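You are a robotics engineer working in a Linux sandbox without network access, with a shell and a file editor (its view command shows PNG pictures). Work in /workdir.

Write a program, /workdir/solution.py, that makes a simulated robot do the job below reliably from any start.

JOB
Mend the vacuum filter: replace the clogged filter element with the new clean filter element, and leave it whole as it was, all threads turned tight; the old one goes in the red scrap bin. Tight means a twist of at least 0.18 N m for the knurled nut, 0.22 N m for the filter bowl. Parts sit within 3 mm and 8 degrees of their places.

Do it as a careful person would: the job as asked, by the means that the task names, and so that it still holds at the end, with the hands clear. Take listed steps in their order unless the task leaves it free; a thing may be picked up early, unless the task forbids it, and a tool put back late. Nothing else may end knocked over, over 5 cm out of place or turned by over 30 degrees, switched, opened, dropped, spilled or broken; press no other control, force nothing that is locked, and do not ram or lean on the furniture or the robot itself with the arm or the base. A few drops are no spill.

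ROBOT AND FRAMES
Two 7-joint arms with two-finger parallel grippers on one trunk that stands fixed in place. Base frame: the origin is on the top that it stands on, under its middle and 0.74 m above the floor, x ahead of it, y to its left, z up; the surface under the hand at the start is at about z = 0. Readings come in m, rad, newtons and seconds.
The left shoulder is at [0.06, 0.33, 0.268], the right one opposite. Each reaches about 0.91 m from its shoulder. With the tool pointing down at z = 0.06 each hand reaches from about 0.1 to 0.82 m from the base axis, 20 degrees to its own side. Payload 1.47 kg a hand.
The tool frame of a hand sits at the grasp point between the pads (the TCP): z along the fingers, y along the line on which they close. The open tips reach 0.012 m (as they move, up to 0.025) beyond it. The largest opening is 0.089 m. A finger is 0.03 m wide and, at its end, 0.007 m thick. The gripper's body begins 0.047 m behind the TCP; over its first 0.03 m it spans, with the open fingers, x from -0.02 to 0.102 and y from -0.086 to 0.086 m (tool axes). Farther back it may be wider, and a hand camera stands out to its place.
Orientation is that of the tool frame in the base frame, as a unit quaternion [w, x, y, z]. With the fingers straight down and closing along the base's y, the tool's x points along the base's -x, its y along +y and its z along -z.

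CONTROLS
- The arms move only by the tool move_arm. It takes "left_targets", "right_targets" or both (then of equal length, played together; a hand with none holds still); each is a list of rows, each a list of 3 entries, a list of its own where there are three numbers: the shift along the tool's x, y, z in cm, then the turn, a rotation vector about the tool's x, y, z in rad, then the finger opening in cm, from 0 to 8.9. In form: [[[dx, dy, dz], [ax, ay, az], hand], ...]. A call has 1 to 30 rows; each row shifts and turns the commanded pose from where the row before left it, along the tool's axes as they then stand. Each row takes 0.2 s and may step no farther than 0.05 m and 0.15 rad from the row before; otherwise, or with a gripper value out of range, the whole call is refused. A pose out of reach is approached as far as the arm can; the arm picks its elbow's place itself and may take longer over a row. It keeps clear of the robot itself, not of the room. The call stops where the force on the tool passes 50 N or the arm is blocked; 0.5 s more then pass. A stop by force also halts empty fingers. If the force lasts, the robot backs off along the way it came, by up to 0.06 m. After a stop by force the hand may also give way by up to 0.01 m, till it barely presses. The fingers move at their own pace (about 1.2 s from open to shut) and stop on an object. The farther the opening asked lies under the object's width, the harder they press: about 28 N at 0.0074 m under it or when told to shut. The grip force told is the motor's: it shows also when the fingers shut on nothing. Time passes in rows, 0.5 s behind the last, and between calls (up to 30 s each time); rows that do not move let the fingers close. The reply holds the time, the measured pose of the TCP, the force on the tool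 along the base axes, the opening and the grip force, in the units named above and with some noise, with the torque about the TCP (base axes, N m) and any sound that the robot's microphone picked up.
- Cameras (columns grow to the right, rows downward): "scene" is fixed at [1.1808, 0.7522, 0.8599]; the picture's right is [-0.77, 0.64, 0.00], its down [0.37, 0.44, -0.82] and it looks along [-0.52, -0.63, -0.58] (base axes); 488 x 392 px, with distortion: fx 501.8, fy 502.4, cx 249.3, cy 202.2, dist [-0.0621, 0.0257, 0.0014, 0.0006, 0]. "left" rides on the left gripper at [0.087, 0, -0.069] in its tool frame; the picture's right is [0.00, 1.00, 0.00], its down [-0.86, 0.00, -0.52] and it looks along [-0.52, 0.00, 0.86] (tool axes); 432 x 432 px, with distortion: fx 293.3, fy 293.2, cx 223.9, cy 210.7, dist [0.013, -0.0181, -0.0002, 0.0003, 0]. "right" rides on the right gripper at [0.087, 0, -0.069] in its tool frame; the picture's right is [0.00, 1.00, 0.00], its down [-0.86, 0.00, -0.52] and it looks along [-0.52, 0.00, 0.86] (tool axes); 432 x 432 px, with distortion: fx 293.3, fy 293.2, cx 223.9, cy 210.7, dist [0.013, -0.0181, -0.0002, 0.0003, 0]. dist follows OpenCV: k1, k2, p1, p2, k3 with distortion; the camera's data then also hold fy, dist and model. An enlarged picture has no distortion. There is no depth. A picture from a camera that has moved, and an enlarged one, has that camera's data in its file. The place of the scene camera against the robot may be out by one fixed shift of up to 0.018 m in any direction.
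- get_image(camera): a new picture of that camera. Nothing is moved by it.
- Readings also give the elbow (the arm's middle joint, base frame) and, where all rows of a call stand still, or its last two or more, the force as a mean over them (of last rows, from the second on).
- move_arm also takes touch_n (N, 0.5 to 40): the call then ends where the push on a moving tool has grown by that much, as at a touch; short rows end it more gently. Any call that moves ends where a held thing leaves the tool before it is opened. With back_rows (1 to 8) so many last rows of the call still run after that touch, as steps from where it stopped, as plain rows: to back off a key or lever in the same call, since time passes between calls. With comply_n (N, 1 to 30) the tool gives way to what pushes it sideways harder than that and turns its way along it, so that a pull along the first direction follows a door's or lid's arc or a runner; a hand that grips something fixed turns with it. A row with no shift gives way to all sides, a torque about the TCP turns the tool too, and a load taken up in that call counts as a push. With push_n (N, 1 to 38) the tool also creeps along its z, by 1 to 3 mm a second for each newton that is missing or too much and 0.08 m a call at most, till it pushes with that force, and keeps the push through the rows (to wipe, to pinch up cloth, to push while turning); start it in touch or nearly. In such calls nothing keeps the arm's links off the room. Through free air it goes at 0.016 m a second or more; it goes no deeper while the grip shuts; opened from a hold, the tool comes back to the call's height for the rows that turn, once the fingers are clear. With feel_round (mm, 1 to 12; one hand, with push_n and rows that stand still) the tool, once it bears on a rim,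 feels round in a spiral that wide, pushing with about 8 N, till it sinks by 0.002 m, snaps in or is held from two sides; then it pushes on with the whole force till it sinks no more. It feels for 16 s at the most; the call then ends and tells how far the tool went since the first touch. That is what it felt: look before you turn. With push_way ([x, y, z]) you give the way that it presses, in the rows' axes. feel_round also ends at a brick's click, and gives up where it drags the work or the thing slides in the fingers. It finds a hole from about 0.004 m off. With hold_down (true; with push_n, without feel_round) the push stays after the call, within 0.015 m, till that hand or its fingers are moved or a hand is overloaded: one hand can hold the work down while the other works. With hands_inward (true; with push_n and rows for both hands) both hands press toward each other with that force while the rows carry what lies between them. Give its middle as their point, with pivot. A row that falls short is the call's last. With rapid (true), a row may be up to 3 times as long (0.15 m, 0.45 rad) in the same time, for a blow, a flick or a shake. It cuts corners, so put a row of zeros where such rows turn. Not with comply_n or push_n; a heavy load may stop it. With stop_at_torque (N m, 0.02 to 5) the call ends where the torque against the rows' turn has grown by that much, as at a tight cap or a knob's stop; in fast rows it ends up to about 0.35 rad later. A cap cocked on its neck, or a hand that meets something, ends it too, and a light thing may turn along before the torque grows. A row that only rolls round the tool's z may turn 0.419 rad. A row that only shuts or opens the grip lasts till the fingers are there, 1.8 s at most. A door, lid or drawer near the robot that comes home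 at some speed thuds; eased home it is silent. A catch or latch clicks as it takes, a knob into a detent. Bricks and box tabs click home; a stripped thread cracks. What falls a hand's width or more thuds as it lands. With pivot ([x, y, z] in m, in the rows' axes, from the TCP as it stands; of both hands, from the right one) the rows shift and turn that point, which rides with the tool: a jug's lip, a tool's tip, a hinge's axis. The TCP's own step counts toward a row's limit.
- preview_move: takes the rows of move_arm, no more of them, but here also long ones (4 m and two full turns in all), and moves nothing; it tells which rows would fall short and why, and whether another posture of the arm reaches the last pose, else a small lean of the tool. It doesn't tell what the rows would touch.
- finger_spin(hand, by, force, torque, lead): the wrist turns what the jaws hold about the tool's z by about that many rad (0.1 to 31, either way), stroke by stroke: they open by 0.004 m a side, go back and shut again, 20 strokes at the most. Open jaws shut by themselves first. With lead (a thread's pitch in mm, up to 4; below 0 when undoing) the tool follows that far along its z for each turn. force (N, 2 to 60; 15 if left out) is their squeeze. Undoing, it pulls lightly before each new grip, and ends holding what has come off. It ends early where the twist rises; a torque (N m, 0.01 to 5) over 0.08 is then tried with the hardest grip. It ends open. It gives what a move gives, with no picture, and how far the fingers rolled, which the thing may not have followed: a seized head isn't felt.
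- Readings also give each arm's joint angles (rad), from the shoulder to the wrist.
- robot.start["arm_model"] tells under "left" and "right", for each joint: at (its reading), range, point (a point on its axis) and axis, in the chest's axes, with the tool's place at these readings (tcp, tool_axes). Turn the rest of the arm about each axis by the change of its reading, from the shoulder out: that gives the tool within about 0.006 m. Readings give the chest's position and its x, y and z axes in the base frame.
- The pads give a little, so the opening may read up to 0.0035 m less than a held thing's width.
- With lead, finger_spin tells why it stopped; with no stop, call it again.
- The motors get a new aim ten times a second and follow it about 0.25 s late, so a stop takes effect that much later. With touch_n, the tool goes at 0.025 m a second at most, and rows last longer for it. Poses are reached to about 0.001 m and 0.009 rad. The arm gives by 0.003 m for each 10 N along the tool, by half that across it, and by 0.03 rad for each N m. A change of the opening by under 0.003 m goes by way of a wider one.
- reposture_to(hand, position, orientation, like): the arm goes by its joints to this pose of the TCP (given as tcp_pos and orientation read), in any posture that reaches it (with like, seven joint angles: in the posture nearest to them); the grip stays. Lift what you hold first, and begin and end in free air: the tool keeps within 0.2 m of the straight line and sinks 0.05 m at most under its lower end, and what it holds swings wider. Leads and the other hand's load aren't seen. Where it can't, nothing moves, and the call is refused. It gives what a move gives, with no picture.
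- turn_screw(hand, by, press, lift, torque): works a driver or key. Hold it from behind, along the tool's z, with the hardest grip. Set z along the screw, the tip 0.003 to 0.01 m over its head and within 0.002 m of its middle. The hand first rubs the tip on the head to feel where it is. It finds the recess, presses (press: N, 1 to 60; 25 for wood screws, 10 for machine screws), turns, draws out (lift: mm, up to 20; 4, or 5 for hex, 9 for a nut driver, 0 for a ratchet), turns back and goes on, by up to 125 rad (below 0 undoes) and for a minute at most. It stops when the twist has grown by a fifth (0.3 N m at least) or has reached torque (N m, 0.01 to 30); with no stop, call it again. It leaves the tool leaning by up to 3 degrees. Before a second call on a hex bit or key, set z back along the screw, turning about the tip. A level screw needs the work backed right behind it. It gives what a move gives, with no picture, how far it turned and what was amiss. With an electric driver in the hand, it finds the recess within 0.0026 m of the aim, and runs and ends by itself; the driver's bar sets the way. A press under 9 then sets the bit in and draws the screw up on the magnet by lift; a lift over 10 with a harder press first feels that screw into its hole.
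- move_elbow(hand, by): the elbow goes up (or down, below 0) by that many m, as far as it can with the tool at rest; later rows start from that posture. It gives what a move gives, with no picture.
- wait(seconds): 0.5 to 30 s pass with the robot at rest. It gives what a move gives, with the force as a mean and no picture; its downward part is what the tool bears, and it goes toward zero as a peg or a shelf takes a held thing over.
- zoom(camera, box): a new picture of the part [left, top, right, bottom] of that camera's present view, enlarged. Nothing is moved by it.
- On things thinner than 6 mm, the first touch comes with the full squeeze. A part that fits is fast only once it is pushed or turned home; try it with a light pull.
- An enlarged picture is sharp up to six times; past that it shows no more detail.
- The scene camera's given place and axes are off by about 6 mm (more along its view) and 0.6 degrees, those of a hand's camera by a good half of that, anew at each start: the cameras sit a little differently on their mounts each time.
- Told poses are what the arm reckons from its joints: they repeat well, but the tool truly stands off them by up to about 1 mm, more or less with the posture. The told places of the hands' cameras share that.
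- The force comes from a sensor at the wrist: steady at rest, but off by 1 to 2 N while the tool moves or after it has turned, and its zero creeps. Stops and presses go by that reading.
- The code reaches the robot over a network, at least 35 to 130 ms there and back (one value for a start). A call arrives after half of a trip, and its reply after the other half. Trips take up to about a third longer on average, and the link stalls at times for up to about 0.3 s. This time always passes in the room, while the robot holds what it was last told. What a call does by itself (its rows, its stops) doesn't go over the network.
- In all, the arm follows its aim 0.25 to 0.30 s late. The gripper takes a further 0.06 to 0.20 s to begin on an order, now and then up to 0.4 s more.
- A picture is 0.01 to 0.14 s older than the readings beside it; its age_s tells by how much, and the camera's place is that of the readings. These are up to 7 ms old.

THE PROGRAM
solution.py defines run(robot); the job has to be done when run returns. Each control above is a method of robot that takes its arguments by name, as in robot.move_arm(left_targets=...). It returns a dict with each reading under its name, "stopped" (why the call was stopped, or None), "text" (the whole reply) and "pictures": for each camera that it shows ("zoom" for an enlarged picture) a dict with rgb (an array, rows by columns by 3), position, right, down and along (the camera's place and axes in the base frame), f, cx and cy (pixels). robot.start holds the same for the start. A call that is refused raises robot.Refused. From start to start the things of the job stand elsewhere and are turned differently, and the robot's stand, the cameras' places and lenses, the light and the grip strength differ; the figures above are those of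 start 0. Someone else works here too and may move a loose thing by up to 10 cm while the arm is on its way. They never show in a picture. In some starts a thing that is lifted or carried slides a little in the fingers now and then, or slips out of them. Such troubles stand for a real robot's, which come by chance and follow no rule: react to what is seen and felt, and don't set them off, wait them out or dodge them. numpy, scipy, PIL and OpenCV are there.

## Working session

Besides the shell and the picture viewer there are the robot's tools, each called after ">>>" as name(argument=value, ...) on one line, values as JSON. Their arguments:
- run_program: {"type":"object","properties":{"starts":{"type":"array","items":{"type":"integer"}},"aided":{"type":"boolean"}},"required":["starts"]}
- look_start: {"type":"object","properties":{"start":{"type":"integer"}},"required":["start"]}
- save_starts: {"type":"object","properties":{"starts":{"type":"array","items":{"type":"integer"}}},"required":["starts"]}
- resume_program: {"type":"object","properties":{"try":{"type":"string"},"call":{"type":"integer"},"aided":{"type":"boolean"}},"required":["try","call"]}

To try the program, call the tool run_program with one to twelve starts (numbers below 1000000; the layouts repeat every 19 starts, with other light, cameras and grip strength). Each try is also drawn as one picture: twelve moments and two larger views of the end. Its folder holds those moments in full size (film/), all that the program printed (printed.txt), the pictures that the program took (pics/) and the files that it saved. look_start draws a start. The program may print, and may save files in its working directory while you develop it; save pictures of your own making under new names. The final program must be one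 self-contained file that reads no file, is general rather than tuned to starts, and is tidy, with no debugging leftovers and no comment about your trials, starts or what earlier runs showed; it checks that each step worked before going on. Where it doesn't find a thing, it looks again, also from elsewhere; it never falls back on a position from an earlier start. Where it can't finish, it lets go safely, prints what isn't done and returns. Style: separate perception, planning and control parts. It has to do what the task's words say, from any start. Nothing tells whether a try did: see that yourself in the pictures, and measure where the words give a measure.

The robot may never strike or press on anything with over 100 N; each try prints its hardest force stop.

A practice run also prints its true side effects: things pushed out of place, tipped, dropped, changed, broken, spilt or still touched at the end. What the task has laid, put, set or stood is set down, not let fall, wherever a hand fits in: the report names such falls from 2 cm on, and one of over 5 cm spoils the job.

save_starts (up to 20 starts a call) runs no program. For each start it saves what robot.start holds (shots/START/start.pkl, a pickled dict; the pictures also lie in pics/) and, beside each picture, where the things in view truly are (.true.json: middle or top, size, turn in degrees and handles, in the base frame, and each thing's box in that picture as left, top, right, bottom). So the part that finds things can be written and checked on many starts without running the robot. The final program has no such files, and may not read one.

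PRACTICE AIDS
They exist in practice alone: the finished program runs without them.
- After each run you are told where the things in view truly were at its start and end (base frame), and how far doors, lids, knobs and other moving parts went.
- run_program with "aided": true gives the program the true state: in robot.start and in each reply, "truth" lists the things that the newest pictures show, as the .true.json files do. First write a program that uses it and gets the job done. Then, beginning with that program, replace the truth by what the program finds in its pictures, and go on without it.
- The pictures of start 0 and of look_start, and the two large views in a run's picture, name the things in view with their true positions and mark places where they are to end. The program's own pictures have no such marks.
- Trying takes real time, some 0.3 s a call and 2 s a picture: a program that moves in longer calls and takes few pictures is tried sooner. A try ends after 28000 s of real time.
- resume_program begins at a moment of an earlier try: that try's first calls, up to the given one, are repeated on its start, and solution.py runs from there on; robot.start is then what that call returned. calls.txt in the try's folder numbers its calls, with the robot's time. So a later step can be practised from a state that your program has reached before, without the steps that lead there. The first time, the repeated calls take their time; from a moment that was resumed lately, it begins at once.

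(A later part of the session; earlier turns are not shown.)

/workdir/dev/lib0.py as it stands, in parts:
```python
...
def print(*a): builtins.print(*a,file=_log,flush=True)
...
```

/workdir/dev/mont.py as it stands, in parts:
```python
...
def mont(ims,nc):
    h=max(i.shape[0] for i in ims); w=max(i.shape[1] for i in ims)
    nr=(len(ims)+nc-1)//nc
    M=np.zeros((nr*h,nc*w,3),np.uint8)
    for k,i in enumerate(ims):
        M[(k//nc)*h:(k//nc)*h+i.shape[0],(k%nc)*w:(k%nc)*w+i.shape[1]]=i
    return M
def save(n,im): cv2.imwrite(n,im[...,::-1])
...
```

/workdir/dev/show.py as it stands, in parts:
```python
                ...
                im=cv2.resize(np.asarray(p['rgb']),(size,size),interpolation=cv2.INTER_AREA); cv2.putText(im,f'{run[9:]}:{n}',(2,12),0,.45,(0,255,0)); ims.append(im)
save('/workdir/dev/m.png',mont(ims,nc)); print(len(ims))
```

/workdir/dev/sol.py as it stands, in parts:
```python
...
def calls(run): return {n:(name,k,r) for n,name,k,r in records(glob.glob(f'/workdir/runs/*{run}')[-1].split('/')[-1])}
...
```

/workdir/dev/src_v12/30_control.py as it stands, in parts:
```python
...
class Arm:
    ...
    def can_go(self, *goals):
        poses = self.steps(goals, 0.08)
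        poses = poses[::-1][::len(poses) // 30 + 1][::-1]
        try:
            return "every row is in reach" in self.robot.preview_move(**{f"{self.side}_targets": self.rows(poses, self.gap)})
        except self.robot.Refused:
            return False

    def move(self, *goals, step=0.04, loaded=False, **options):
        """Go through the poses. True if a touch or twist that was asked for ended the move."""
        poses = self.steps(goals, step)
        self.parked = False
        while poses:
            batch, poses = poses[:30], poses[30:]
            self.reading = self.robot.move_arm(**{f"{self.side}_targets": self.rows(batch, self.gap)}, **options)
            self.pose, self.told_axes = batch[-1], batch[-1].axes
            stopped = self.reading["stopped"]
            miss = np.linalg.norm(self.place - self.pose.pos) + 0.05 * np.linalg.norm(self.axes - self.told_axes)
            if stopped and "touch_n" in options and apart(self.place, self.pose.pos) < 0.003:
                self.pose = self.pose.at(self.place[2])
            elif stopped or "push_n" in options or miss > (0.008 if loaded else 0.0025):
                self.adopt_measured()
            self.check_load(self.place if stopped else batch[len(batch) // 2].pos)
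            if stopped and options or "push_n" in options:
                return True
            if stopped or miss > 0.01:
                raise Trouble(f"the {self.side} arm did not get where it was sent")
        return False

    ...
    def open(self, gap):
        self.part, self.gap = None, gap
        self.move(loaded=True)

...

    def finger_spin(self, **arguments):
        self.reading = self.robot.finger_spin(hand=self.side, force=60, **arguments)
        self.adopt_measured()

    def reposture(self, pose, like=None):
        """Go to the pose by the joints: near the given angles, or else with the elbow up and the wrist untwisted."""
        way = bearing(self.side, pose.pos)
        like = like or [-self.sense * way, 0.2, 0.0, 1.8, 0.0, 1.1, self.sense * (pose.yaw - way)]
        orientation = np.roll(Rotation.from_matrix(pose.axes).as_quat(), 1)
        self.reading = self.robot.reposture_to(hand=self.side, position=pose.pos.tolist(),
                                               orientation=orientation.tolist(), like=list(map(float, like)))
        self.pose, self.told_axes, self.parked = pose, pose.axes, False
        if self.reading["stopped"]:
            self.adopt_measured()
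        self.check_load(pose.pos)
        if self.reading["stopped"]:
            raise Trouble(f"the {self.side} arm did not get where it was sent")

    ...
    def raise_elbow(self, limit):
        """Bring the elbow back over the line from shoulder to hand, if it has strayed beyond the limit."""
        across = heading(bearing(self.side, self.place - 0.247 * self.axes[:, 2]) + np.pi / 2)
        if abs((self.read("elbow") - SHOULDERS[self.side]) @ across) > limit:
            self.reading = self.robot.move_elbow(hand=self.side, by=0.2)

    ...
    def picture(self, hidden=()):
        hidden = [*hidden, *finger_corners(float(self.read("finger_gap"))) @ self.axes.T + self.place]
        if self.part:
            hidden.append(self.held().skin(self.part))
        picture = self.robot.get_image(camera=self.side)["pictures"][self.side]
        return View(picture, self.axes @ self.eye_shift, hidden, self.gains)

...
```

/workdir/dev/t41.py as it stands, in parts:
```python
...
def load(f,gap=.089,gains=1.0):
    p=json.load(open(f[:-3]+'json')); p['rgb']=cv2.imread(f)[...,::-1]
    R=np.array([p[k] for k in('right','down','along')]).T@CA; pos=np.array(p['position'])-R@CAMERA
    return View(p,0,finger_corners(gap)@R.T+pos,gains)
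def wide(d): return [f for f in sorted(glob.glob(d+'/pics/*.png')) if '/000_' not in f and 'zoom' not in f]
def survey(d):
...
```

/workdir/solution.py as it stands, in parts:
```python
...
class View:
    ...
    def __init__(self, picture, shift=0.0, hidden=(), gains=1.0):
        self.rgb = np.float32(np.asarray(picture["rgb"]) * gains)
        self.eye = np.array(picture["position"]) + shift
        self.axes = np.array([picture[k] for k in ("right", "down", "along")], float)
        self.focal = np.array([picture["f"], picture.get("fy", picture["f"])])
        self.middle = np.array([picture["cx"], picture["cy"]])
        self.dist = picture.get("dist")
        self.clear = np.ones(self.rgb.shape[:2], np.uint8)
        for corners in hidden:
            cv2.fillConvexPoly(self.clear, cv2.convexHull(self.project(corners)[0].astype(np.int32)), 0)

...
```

>>> run_program(starts=[402,403,404,405,406,407,408,409,410])

```text
start 402: the program ran to its end; ended at 576 s after 365 calls; force stops 0; side effects: none; picture: runs/074_start402/film.png
truly, at the start (base frame, m): baffle cap middle [0.29, -0.07, 0.1], turned -90.0 degrees; knurled nut middle [0.29, -0.07, 0.114], turned -90.0 degrees; filter bowl middle [0.29, -0.07, 0.088], turned -90.0 degrees; clogged filter element middle [0.29, -0.07, 0.07], turned -90.0 degrees; leaflet middle [0.546, 0.027, 0.133], turned -109.0 degrees
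truly, at the end (base frame, m): clean filter element middle [0.29, -0.07, 0.07], turned -119.0 degrees; baffle cap middle [0.29, -0.07, 0.1], turned -91.0 degrees; knurled nut middle [0.29, -0.07, 0.114], turned 124.0 degrees; filter bowl middle [0.29, -0.07, 0.088], turned 59.0 degrees; clogged filter element middle [0.244, 0.209, 0.031], turned 156.0 degrees; red scrap bin top [0.238, 0.216, 0.003], turned -117.0 degrees; leaflet middle [0.546, 0.027, 0.133], turned -109.0 degrees; red scrap bin middle [0.227, 0.222, 0.038], turned -117.0 degrees
The element is changed, nut and bowl are tight, and the old element is in the bin.

start 403: the program ran to its end; ended at 532 s after 323 calls; force stops 0; side effects: none; picture: runs/074_start403/film.png
truly, at the start (base frame, m): clean filter element middle [0.244, -0.21, 0.028], turned -163.0 degrees; baffle cap middle [0.29, 0.03, 0.1], turned -90.0 degrees; knurled nut middle [0.29, 0.03, 0.114], turned -90.0 degrees; filter bowl middle [0.29, 0.03, 0.088], turned -90.0 degrees; clogged filter element middle [0.29, 0.03, 0.07], turned -90.0 degrees; red scrap bin top [0.205, 0.193, 0.003], turned -99.0 degrees; leaflet middle [0.522, 0.07, 0.133], turned -100.0 degrees; red scrap bin middle [0.192, 0.195, 0.038], turned -99.0 degrees
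truly, at the end (base frame, m): clean filter element middle [0.29, 0.03, 0.07], turned -138.0 degrees; baffle cap middle [0.29, 0.03, 0.1], turned -84.0 degrees; knurled nut middle [0.29, 0.03, 0.114], turned 125.0 degrees; filter bowl middle [0.29, 0.03, 0.088], turned 59.0 degrees; clogged filter element middle [0.209, 0.192, 0.031], turned -141.0 degrees; red scrap bin top [0.205, 0.193, 0.003], turned -99.0 degrees; leaflet middle [0.522, 0.07, 0.133], turned -100.0 degrees; red scrap bin middle [0.192, 0.195, 0.038], turned -99.0 degrees
The element is changed, nut and bowl are tight, and the old element is in the bin.

start 404: the program ran to its end; ended at 540 s after 320 calls; force stops 0; side effects: none; picture: runs/074_start404/film.png
truly, at the start (base frame, m): clean filter element middle [0.519, -0.107, 0.028], turned 29.0 degrees; baffle cap middle [0.39, -0.07, 0.1], turned -90.0 degrees; knurled nut middle [0.39, -0.07, 0.114], turned -90.0 degrees; filter bowl middle [0.39, -0.07, 0.088], turned -90.0 degrees; clogged filter element middle [0.39, -0.07, 0.07], turned -90.0 degrees; red scrap bin middle [0.227, 0.071, 0.038], turned -62.0 degrees; leaflet middle [0.679, 0.005, 0.133], turned -83.0 degrees
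truly, at the end (base frame, m): clean filter element middle [0.39, -0.07, 0.07], turned 44.0 degrees; baffle cap middle [0.39, -0.07, 0.1], turned -88.0 degrees; knurled nut middle [0.39, -0.07, 0.114], turned 123.0 degrees; filter bowl middle [0.39, -0.07, 0.088], turned 57.0 degrees; clogged filter element middle [0.241, 0.074, 0.031], turned -141.0 degrees; red scrap bin top [0.239, 0.077, 0.003], turned -62.0 degrees; red scrap bin middle [0.227, 0.071, 0.038], turned -62.0 degrees; leaflet middle [0.679, 0.005, 0.133], turned -83.0 degrees
The element is changed, nut and bowl are tight, and the old element is in the bin.

start 405: the program ran to its end; ended at 640 s after 390 calls; force stops 0; side effects: none; picture: runs/074_start405/film.png
truly, at the start (base frame, m): clean filter element middle [0.441, 0.005, 0.028], turned 81.0 degrees; baffle cap middle [0.58, -0.04, 0.1], turned 180.0 degrees; knurled nut middle [0.58, -0.04, 0.114], turned 180.0 degrees; filter bowl middle [0.58, -0.04, 0.088], turned 180.0 degrees; clogged filter element middle [0.58, -0.04, 0.07], turned -180.0 degrees; red scrap bin top [0.809, -0.001, 0.003], turned -149.0 degrees; leaflet middle [0.703, -0.243, 0.133], turned 171.0 degrees
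truly, at the end (base frame, m): clean filter element middle [0.58, -0.04, 0.07], turned 72.0 degrees; baffle cap middle [0.58, -0.04, 0.1], turned -179.0 degrees; knurled nut middle [0.58, -0.04, 0.114], turned -3.0 degrees; filter bowl middle [0.58, -0.04, 0.088], turned -48.0 degrees; clogged filter element middle [0.809, 0.01, 0.031], turned -149.0 degrees; leaflet middle [0.703, -0.243, 0.133], turned 171.0 degrees; red scrap bin middle [0.803, 0.01, 0.038], turned -149.0 degrees
The element is changed, nut and bowl are tight, and the old element is in the bin.

start 406: the program ran to its end; ended at 684 s after 381 calls; force stops 0; side effects: none; picture: runs/074_start406/film.png
truly, at the start (base frame, m): clean filter element middle [0.031, -0.082, 0.028], turned 27.0 degrees; baffle cap middle [0.14, 0.08, 0.1], turned -90.0 degrees; knurled nut middle [0.14, 0.08, 0.114], turned -90.0 degrees; filter bowl middle [0.14, 0.08, 0.088], turned -90.0 degrees; clogged filter element middle [0.14, 0.08, 0.07], turned -90.0 degrees; leaflet middle [0.39, 0.2, 0.133], turned -96.0 degrees
truly, at the end (base frame, m): clean filter element middle [0.14, 0.08, 0.07], turned 14.0 degrees; baffle cap middle [0.14, 0.08, 0.1], turned -46.0 degrees; knurled nut middle [0.14, 0.08, 0.114], turned 124.0 degrees; filter bowl middle [0.14, 0.08, 0.088], turned 58.0 degrees; clogged filter element middle [0.021, 0.205, 0.031], turned -113.0 degrees; red scrap bin top [0.021, 0.201, 0.003], turned -82.0 degrees; red scrap bin middle [0.008, 0.199, 0.038], turned -82.0 degrees; leaflet middle [0.39, 0.2, 0.133], turned -96.0 degrees
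The element is changed, nut and bowl are tight, and the old element is in the bin.

start 407: the program ran to its end; ended at 551 s after 340 calls; force stops 0; side effects: none; picture: runs/074_start407/film.png
truly, at the start (base frame, m): clean filter element middle [0.192, -0.131, 0.028], turned -73.0 degrees; baffle cap middle [0.24, -0.02, 0.1], turned -90.0 degrees; knurled nut middle [0.24, -0.02, 0.114], turned -90.0 degrees; filter bowl middle [0.24, -0.02, 0.088], turned -90.0 degrees; clogged filter element middle [0.24, -0.02, 0.07], turned -90.0 degrees; leaflet middle [0.471, -0.115, 0.133], turned -88.0 degrees; red scrap bin middle [0.224, 0.169, 0.038], turned -112.0 degrees
truly, at the end (base frame, m): clean filter element middle [0.241, -0.02, 0.07], turned -180.0 degrees; baffle cap middle [0.24, -0.02, 0.1], turned -167.0 degrees; knurled nut middle [0.24, -0.02, 0.114], turned 100.0 degrees; filter bowl middle [0.24, -0.02, 0.088], turned 51.0 degrees; clogged filter element middle [0.241, 0.162, 0.031], turned -159.0 degrees; red scrap bin top [0.236, 0.164, 0.003], turned -112.0 degrees; leaflet middle [0.471, -0.115, 0.133], turned -88.0 degrees; red scrap bin middle [0.224, 0.169, 0.038], turned -112.0 degrees
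The element is changed, nut and bowl are tight, and the old element is in the bin.

start 408: the program ran to its end; ended at 708 s after 436 calls; force stops 0; side effects: none; picture: runs/074_start408/film.png
truly, at the start (base frame, m): clean filter element middle [0.12, -0.118, 0.028], turned 5.0 degrees; baffle cap middle [0.226, -0.042, 0.1], turned -135.0 degrees; knurled nut middle [0.226, -0.042, 0.114], turned -135.0 degrees; filter bowl middle [0.226, -0.042, 0.088], turned -135.0 degrees; clogged filter element middle [0.226, -0.042, 0.07], turned -135.0 degrees; red scrap bin top [0.353, 0.044, 0.003], turned -174.0 degrees; leaflet middle [0.393, -0.265, 0.133], turned -143.0 degrees; red scrap bin middle [0.351, 0.057, 0.038], turned -174.0 degrees
truly, at the end (base frame, m): clean filter element middle [0.227, -0.043, 0.07], turned -34.0 degrees; baffle cap middle [0.227, -0.043, 0.1], turned -177.0 degrees; knurled nut middle [0.226, -0.042, 0.114], turned 34.0 degrees; filter bowl middle [0.226, -0.042, 0.088], turned 10.0 degrees; clogged filter element middle [0.352, 0.039, 0.031], turned -141.0 degrees; red scrap bin top [0.353, 0.044, 0.003], turned -174.0 degrees; red scrap bin middle [0.351, 0.057, 0.038], turned -174.0 degrees; leaflet middle [0.393, -0.265, 0.133], turned -143.0 degrees
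The element is changed, nut and bowl are tight, and the old element is in the bin.

start 409: the program ran to its end; ended at 710 s after 442 calls; force stops 0; side effects: none; picture: runs/074_start409/film.png
truly, at the start (base frame, m): clean filter element middle [0.24, -0.178, 0.028], turned 14.0 degrees; baffle cap middle [0.29, -0.07, 0.1], turned -90.0 degrees; knurled nut middle [0.29, -0.07, 0.114], turned -90.0 degrees; filter bowl middle [0.29, -0.07, 0.088], turned -90.0 degrees; clogged filter element middle [0.29, -0.07, 0.07], turned -90.0 degrees; red scrap bin middle [0.215, 0.152, 0.038], turned -90.0 degrees; leaflet middle [0.52, -0.075, 0.133], turned -108.0 degrees
truly, at the end (base frame, m): clean filter element middle [0.29, -0.07, 0.07], turned 30.0 degrees; baffle cap middle [0.291, -0.07, 0.1], turned -90.0 degrees; knurled nut middle [0.29, -0.07, 0.114], turned -93.0 degrees; filter bowl middle [0.29, -0.07, 0.088], turned 54.0 degrees; clogged filter element middle [0.231, 0.152, 0.031], turned 168.0 degrees; red scrap bin top [0.228, 0.152, 0.003], turned -90.0 degrees; leaflet middle [0.52, -0.075, 0.133], turned -108.0 degrees; red scrap bin middle [0.215, 0.152, 0.038], turned -90.0 degrees
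The element is changed, nut and bowl are tight, and the old element is in the bin.

start 410: the program ran to its end; ended at 576 s after 338 calls; force stops 0; side effects: none; picture: runs/074_start410/film.png
truly, at the start (base frame, m): clean filter element middle [0.1, -0.097, 0.028], turned -174.0 degrees; baffle cap middle [0.297, 0.028, 0.1], turned -135.0 degrees; knurled nut middle [0.297, 0.028, 0.114], turned -135.0 degrees; filter bowl middle [0.297, 0.028, 0.088], turned -135.0 degrees; clogged filter element middle [0.297, 0.028, 0.07], turned -135.0 degrees; red scrap bin top [0.432, 0.267, 0.003], turned -164.0 degrees; red scrap bin middle [0.428, 0.28, 0.038], turned -164.0 degrees; leaflet middle [0.445, -0.168, 0.133], turned -115.0 degrees
truly, at the end (base frame, m): clean filter element middle [0.297, 0.028, 0.07], turned -141.0 degrees; baffle cap middle [0.297, 0.028, 0.1], turned -152.0 degrees; knurled nut middle [0.297, 0.028, 0.114], turned 59.0 degrees; filter bowl middle [0.297, 0.028, 0.088], turned 4.0 degrees; clogged filter element middle [0.434, 0.262, 0.031], turned -177.0 degrees; red scrap bin top [0.432, 0.267, 0.003], turned -164.0 degrees; leaflet middle [0.445, -0.168, 0.133], turned -115.0 degrees; red scrap bin middle [0.428, 0.28, 0.038], turned -164.0 degrees
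The element is changed, nut and bowl are tight, and the old element is in the bin.
```

```bash
cd /workdir && cat > dev/t43.py <<'E'
import glob,cv2,numpy as np,sys,json
sys.path.insert(0,'dev'); from mont import *
ims=[]
for d in sorted(glob.glob('runs/07[34]_*')):
    C=[l.split() for l in open(d+'/calls.txt')]; C=[c for c in C if len(c)>3]
    fs=[f for f in sorted(glob.glob(d+'/pics/*.png')) if '/000_' not in f]
    P=[c for c in C if c[3] in('zoom','get_image')]; assert len(P)==len(fs)
    s=''.join({'zoom':'z','get_image':'G','move_arm':'m','reposture_to':'r','preview_move':'','move_elbow':'','finger_spin':'S'}[c[3]] for c in C)
    import re
    ev=[]
    for m in re.finditer(r'G[rm]+G[rm]+G',s):
        k=len(re.findall('[zG]',s[:m.start()]))
        if k>20:
            ev.append((P[k][1],s[m.start()-10:m.start()]))
            for j in(k-1,k+1,k+4):
                im=cv2.resize(cv2.imread(fs[j])[...,::-1],(200,200),interpolation=cv2.INTER_AREA); cv2.putText(im,d[-3:]+' '+P[j][1],(3,14),0,.5,(0,255,0)); ims.append(im)
    print(d[-3:],len(C),ev,s.count('S'))
save('dev/m.png',mont(ims,6))
E
python3 dev/t43.py
```

```text
392 336 [('363.9', 'zmrmzmmzmm')] 0
393 431 [('310.1', 'mmGmzmmzmm'), ('347.6', 'mmzmmmmmmm'), ('384.8', 'mmzmmmmmmm')] 0
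394 314 [] 1
395 363 [('309.7', 'mmGmzmmzmm')] 1
396 352 [('300.5', 'mmGmzmmzmm')] 1
397 327 [] 1
398 343 [] 0
399 329 [('348.6', 'zmrmzmmzmm')] 0
400 426 [('238.4', 'mmmmmmzmmm')] 2
401 369 [('314.1', 'mmmGmmzmrm')] 1
402 365 [('369.4', 'mmzmzmmzmm')] 0
403 323 [] 1
404 320 [] 1
405 390 [('391.7', 'mmzmmzmmrm')] 0
406 381 [] 1
407 340 [] 1
408 436 [('299.6', 'mmzmmmmmrm')] 2
409 442 [('362.1', 'zmmzmmmmmm')] 0
410 338 [] 1
```

View /workdir/dev/m.png

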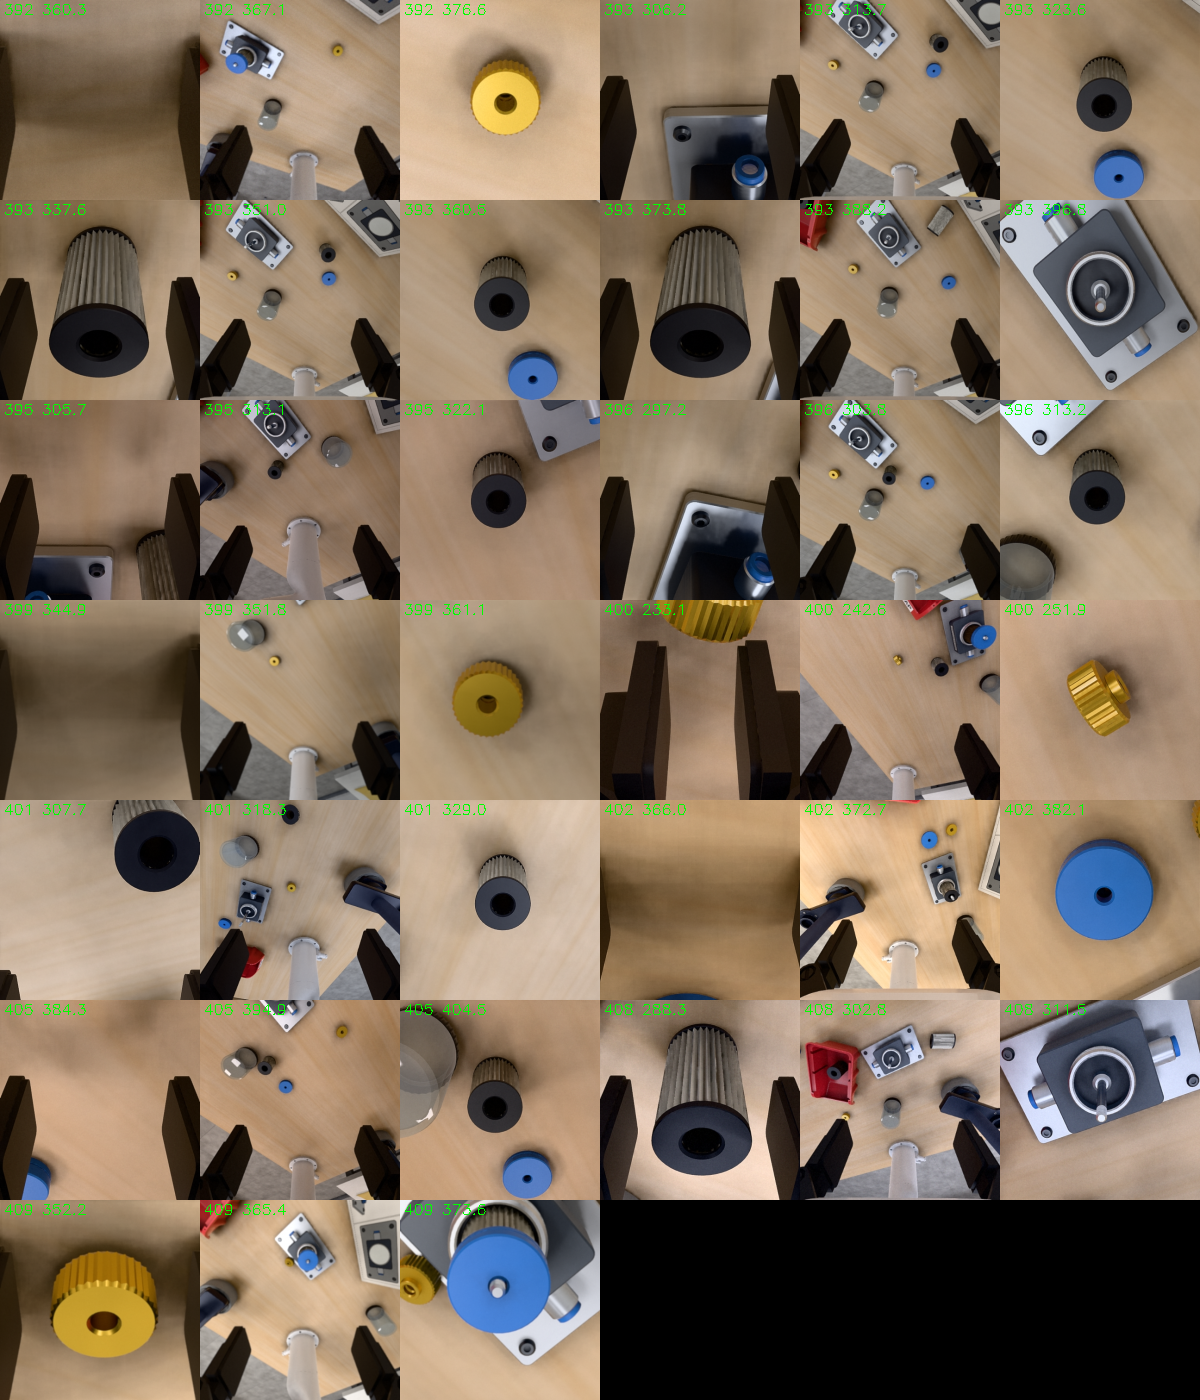

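```bash
cd /workdir && md5sum solution.py dev/final_v12.py && grep -n -E "open\(['\"]|pickle|truth|imwrite|print\(" solution.py; python3 - <<'E'
import glob,cv2,numpy as np,sys,json
sys.path.insert(0,'dev'); from mont import *
ims=[]
for d in sorted(glob.glob('runs/07[34]_*')):
    fs=[f for f in sorted(glob.glob(d+'/pics/*.png')) if '/000_' not in f]
    low=[i for i,f in enumerate(fs) if 'zoom' not in f and json.load(open(f[:-3]+'json'))['position'][2]<.34]
    print(d[-3:],low,end='; ')
    im=cv2.resize(cv2.imread(fs[low[0]+1])[...,::-1],(160,160),interpolation=cv2.INTER_AREA); cv2.putText(im,d[-3:],(3,14),0,.5,(0,255,0)); ims.append(im)
fs=[f for f in sorted(glob.glob('runs/074_start405/pics/*.png')) if '/000_' not in f]
ims+=[ims[0]*0]*2+[cv2.resize(cv2.imread(f)[...,::-1],(160,160),interpolation=cv2.INTER_AREA) for f in fs[20:55]]
save('dev/m.png',mont(ims,7))
E
```

```text
6afc99f661a29de3e5b57c5d2caecdbf  solution.py
6afc99f661a29de3e5b57c5d2caecdbf  dev/final_v12.py
1924:            print(f"Stopped because {trouble}. Not done: {'; '.join(name for name, _ in steps[done:])}.")
1926:    print("The element is changed, nut and bowl are tight, and the old element is in the bin.")
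392 [38, 40]; 393 [38, 40]; 394 [38, 40]; 395 [38, 40]; 396 [38, 40]; 397 [38, 40]; 398 [38, 40]; 399 [38, 40]; 400 [44, 46]; 401 [38, 40]; 402 [38, 40]; 403 [38, 40]; 404 [38, 40]; 405 [44, 45]; 406 [44, 45]; 407 [38, 40]; 408 [38, 40]; 409 [38, 40]; 410 [38, 40]; 
```

View /workdir/dev/m.png

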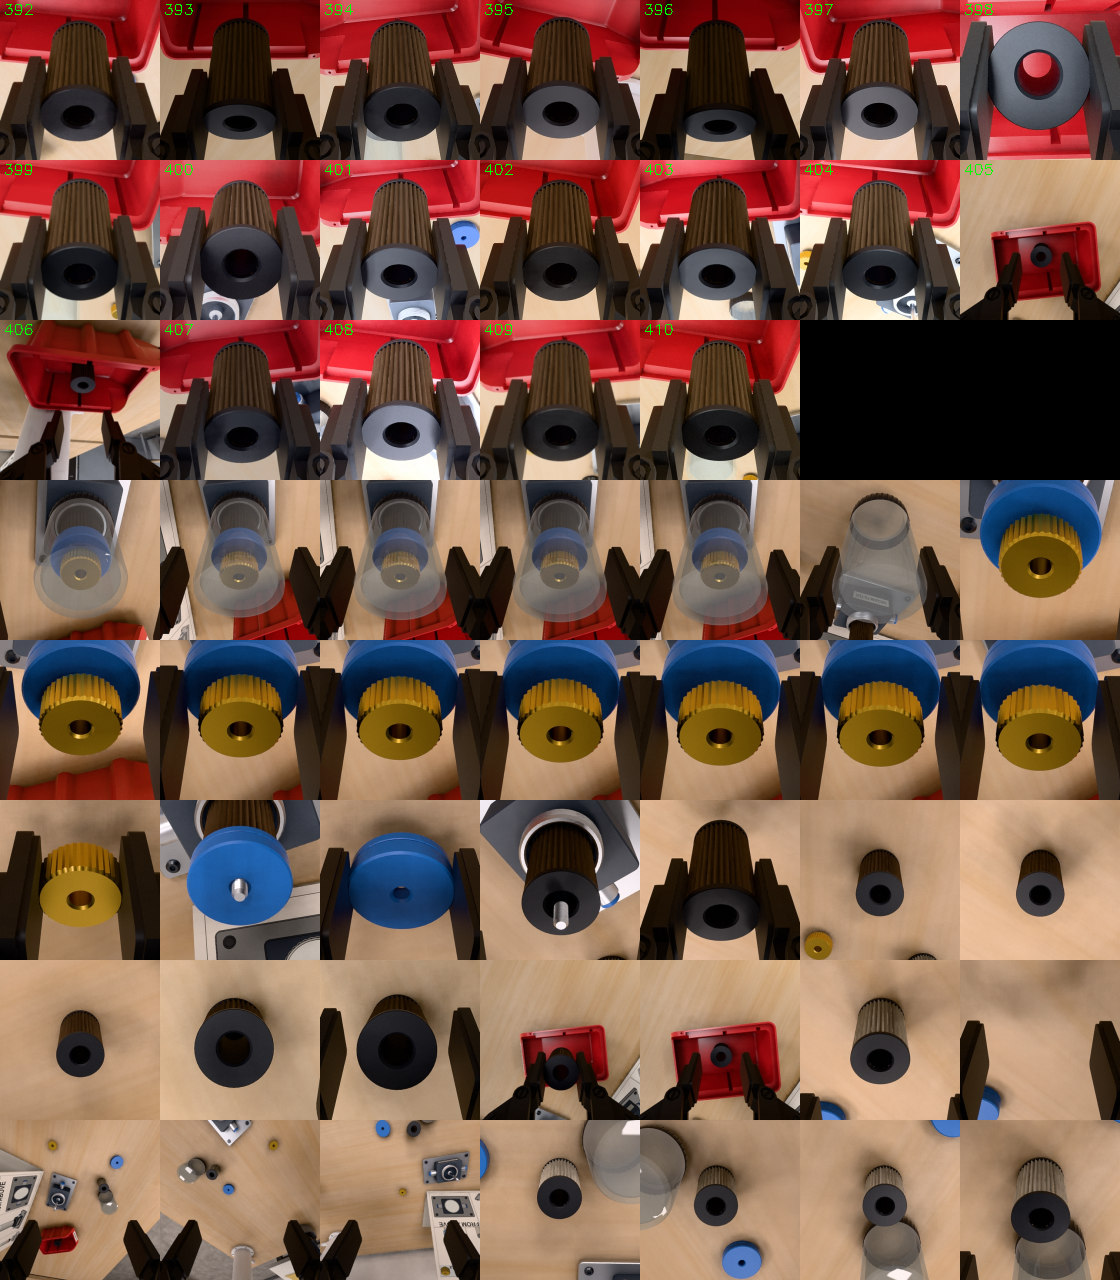

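View /workdir/runs/074_start405/film.png

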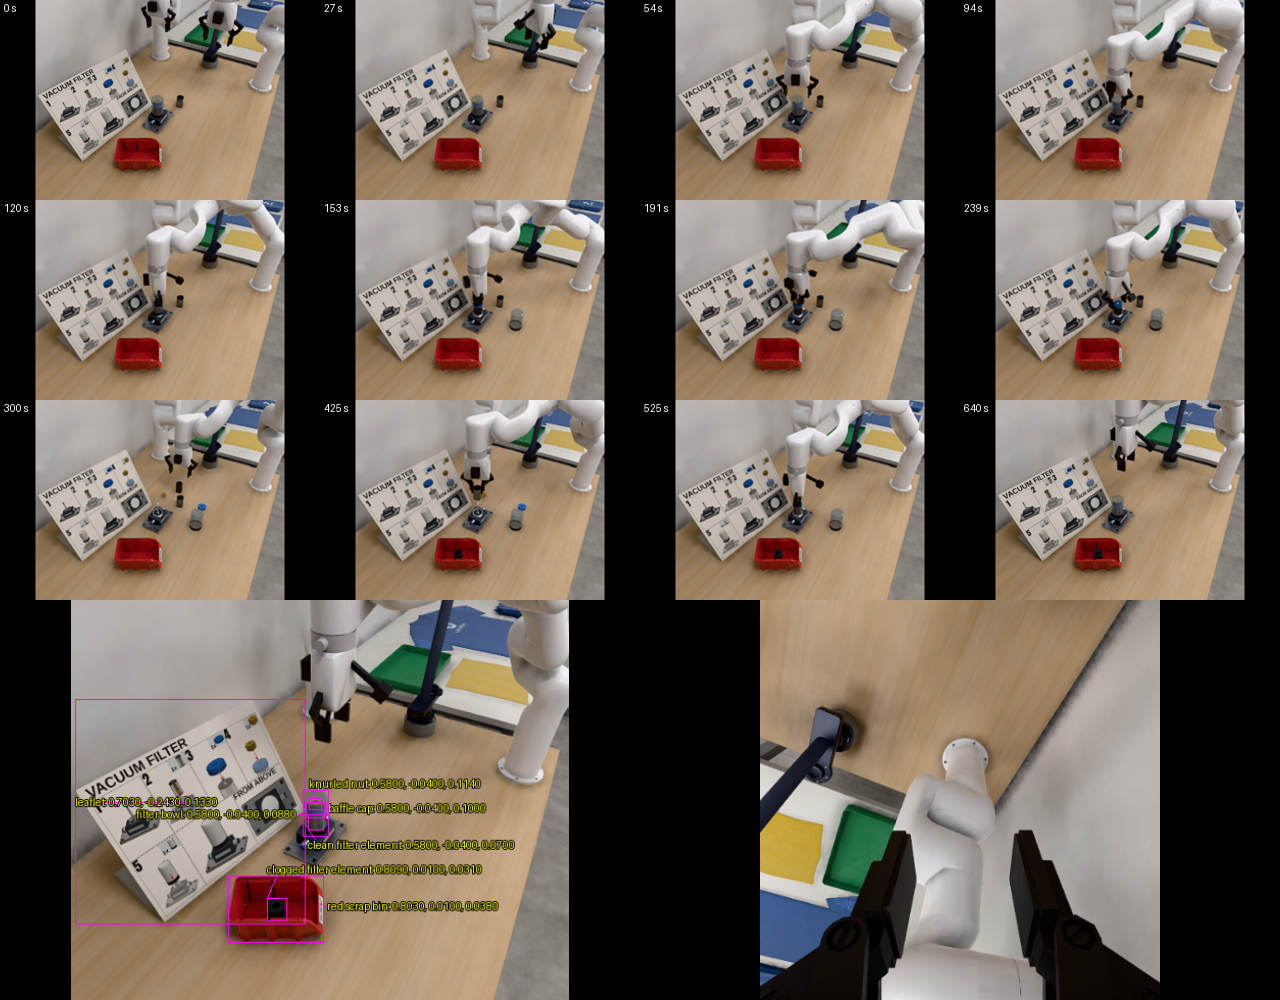

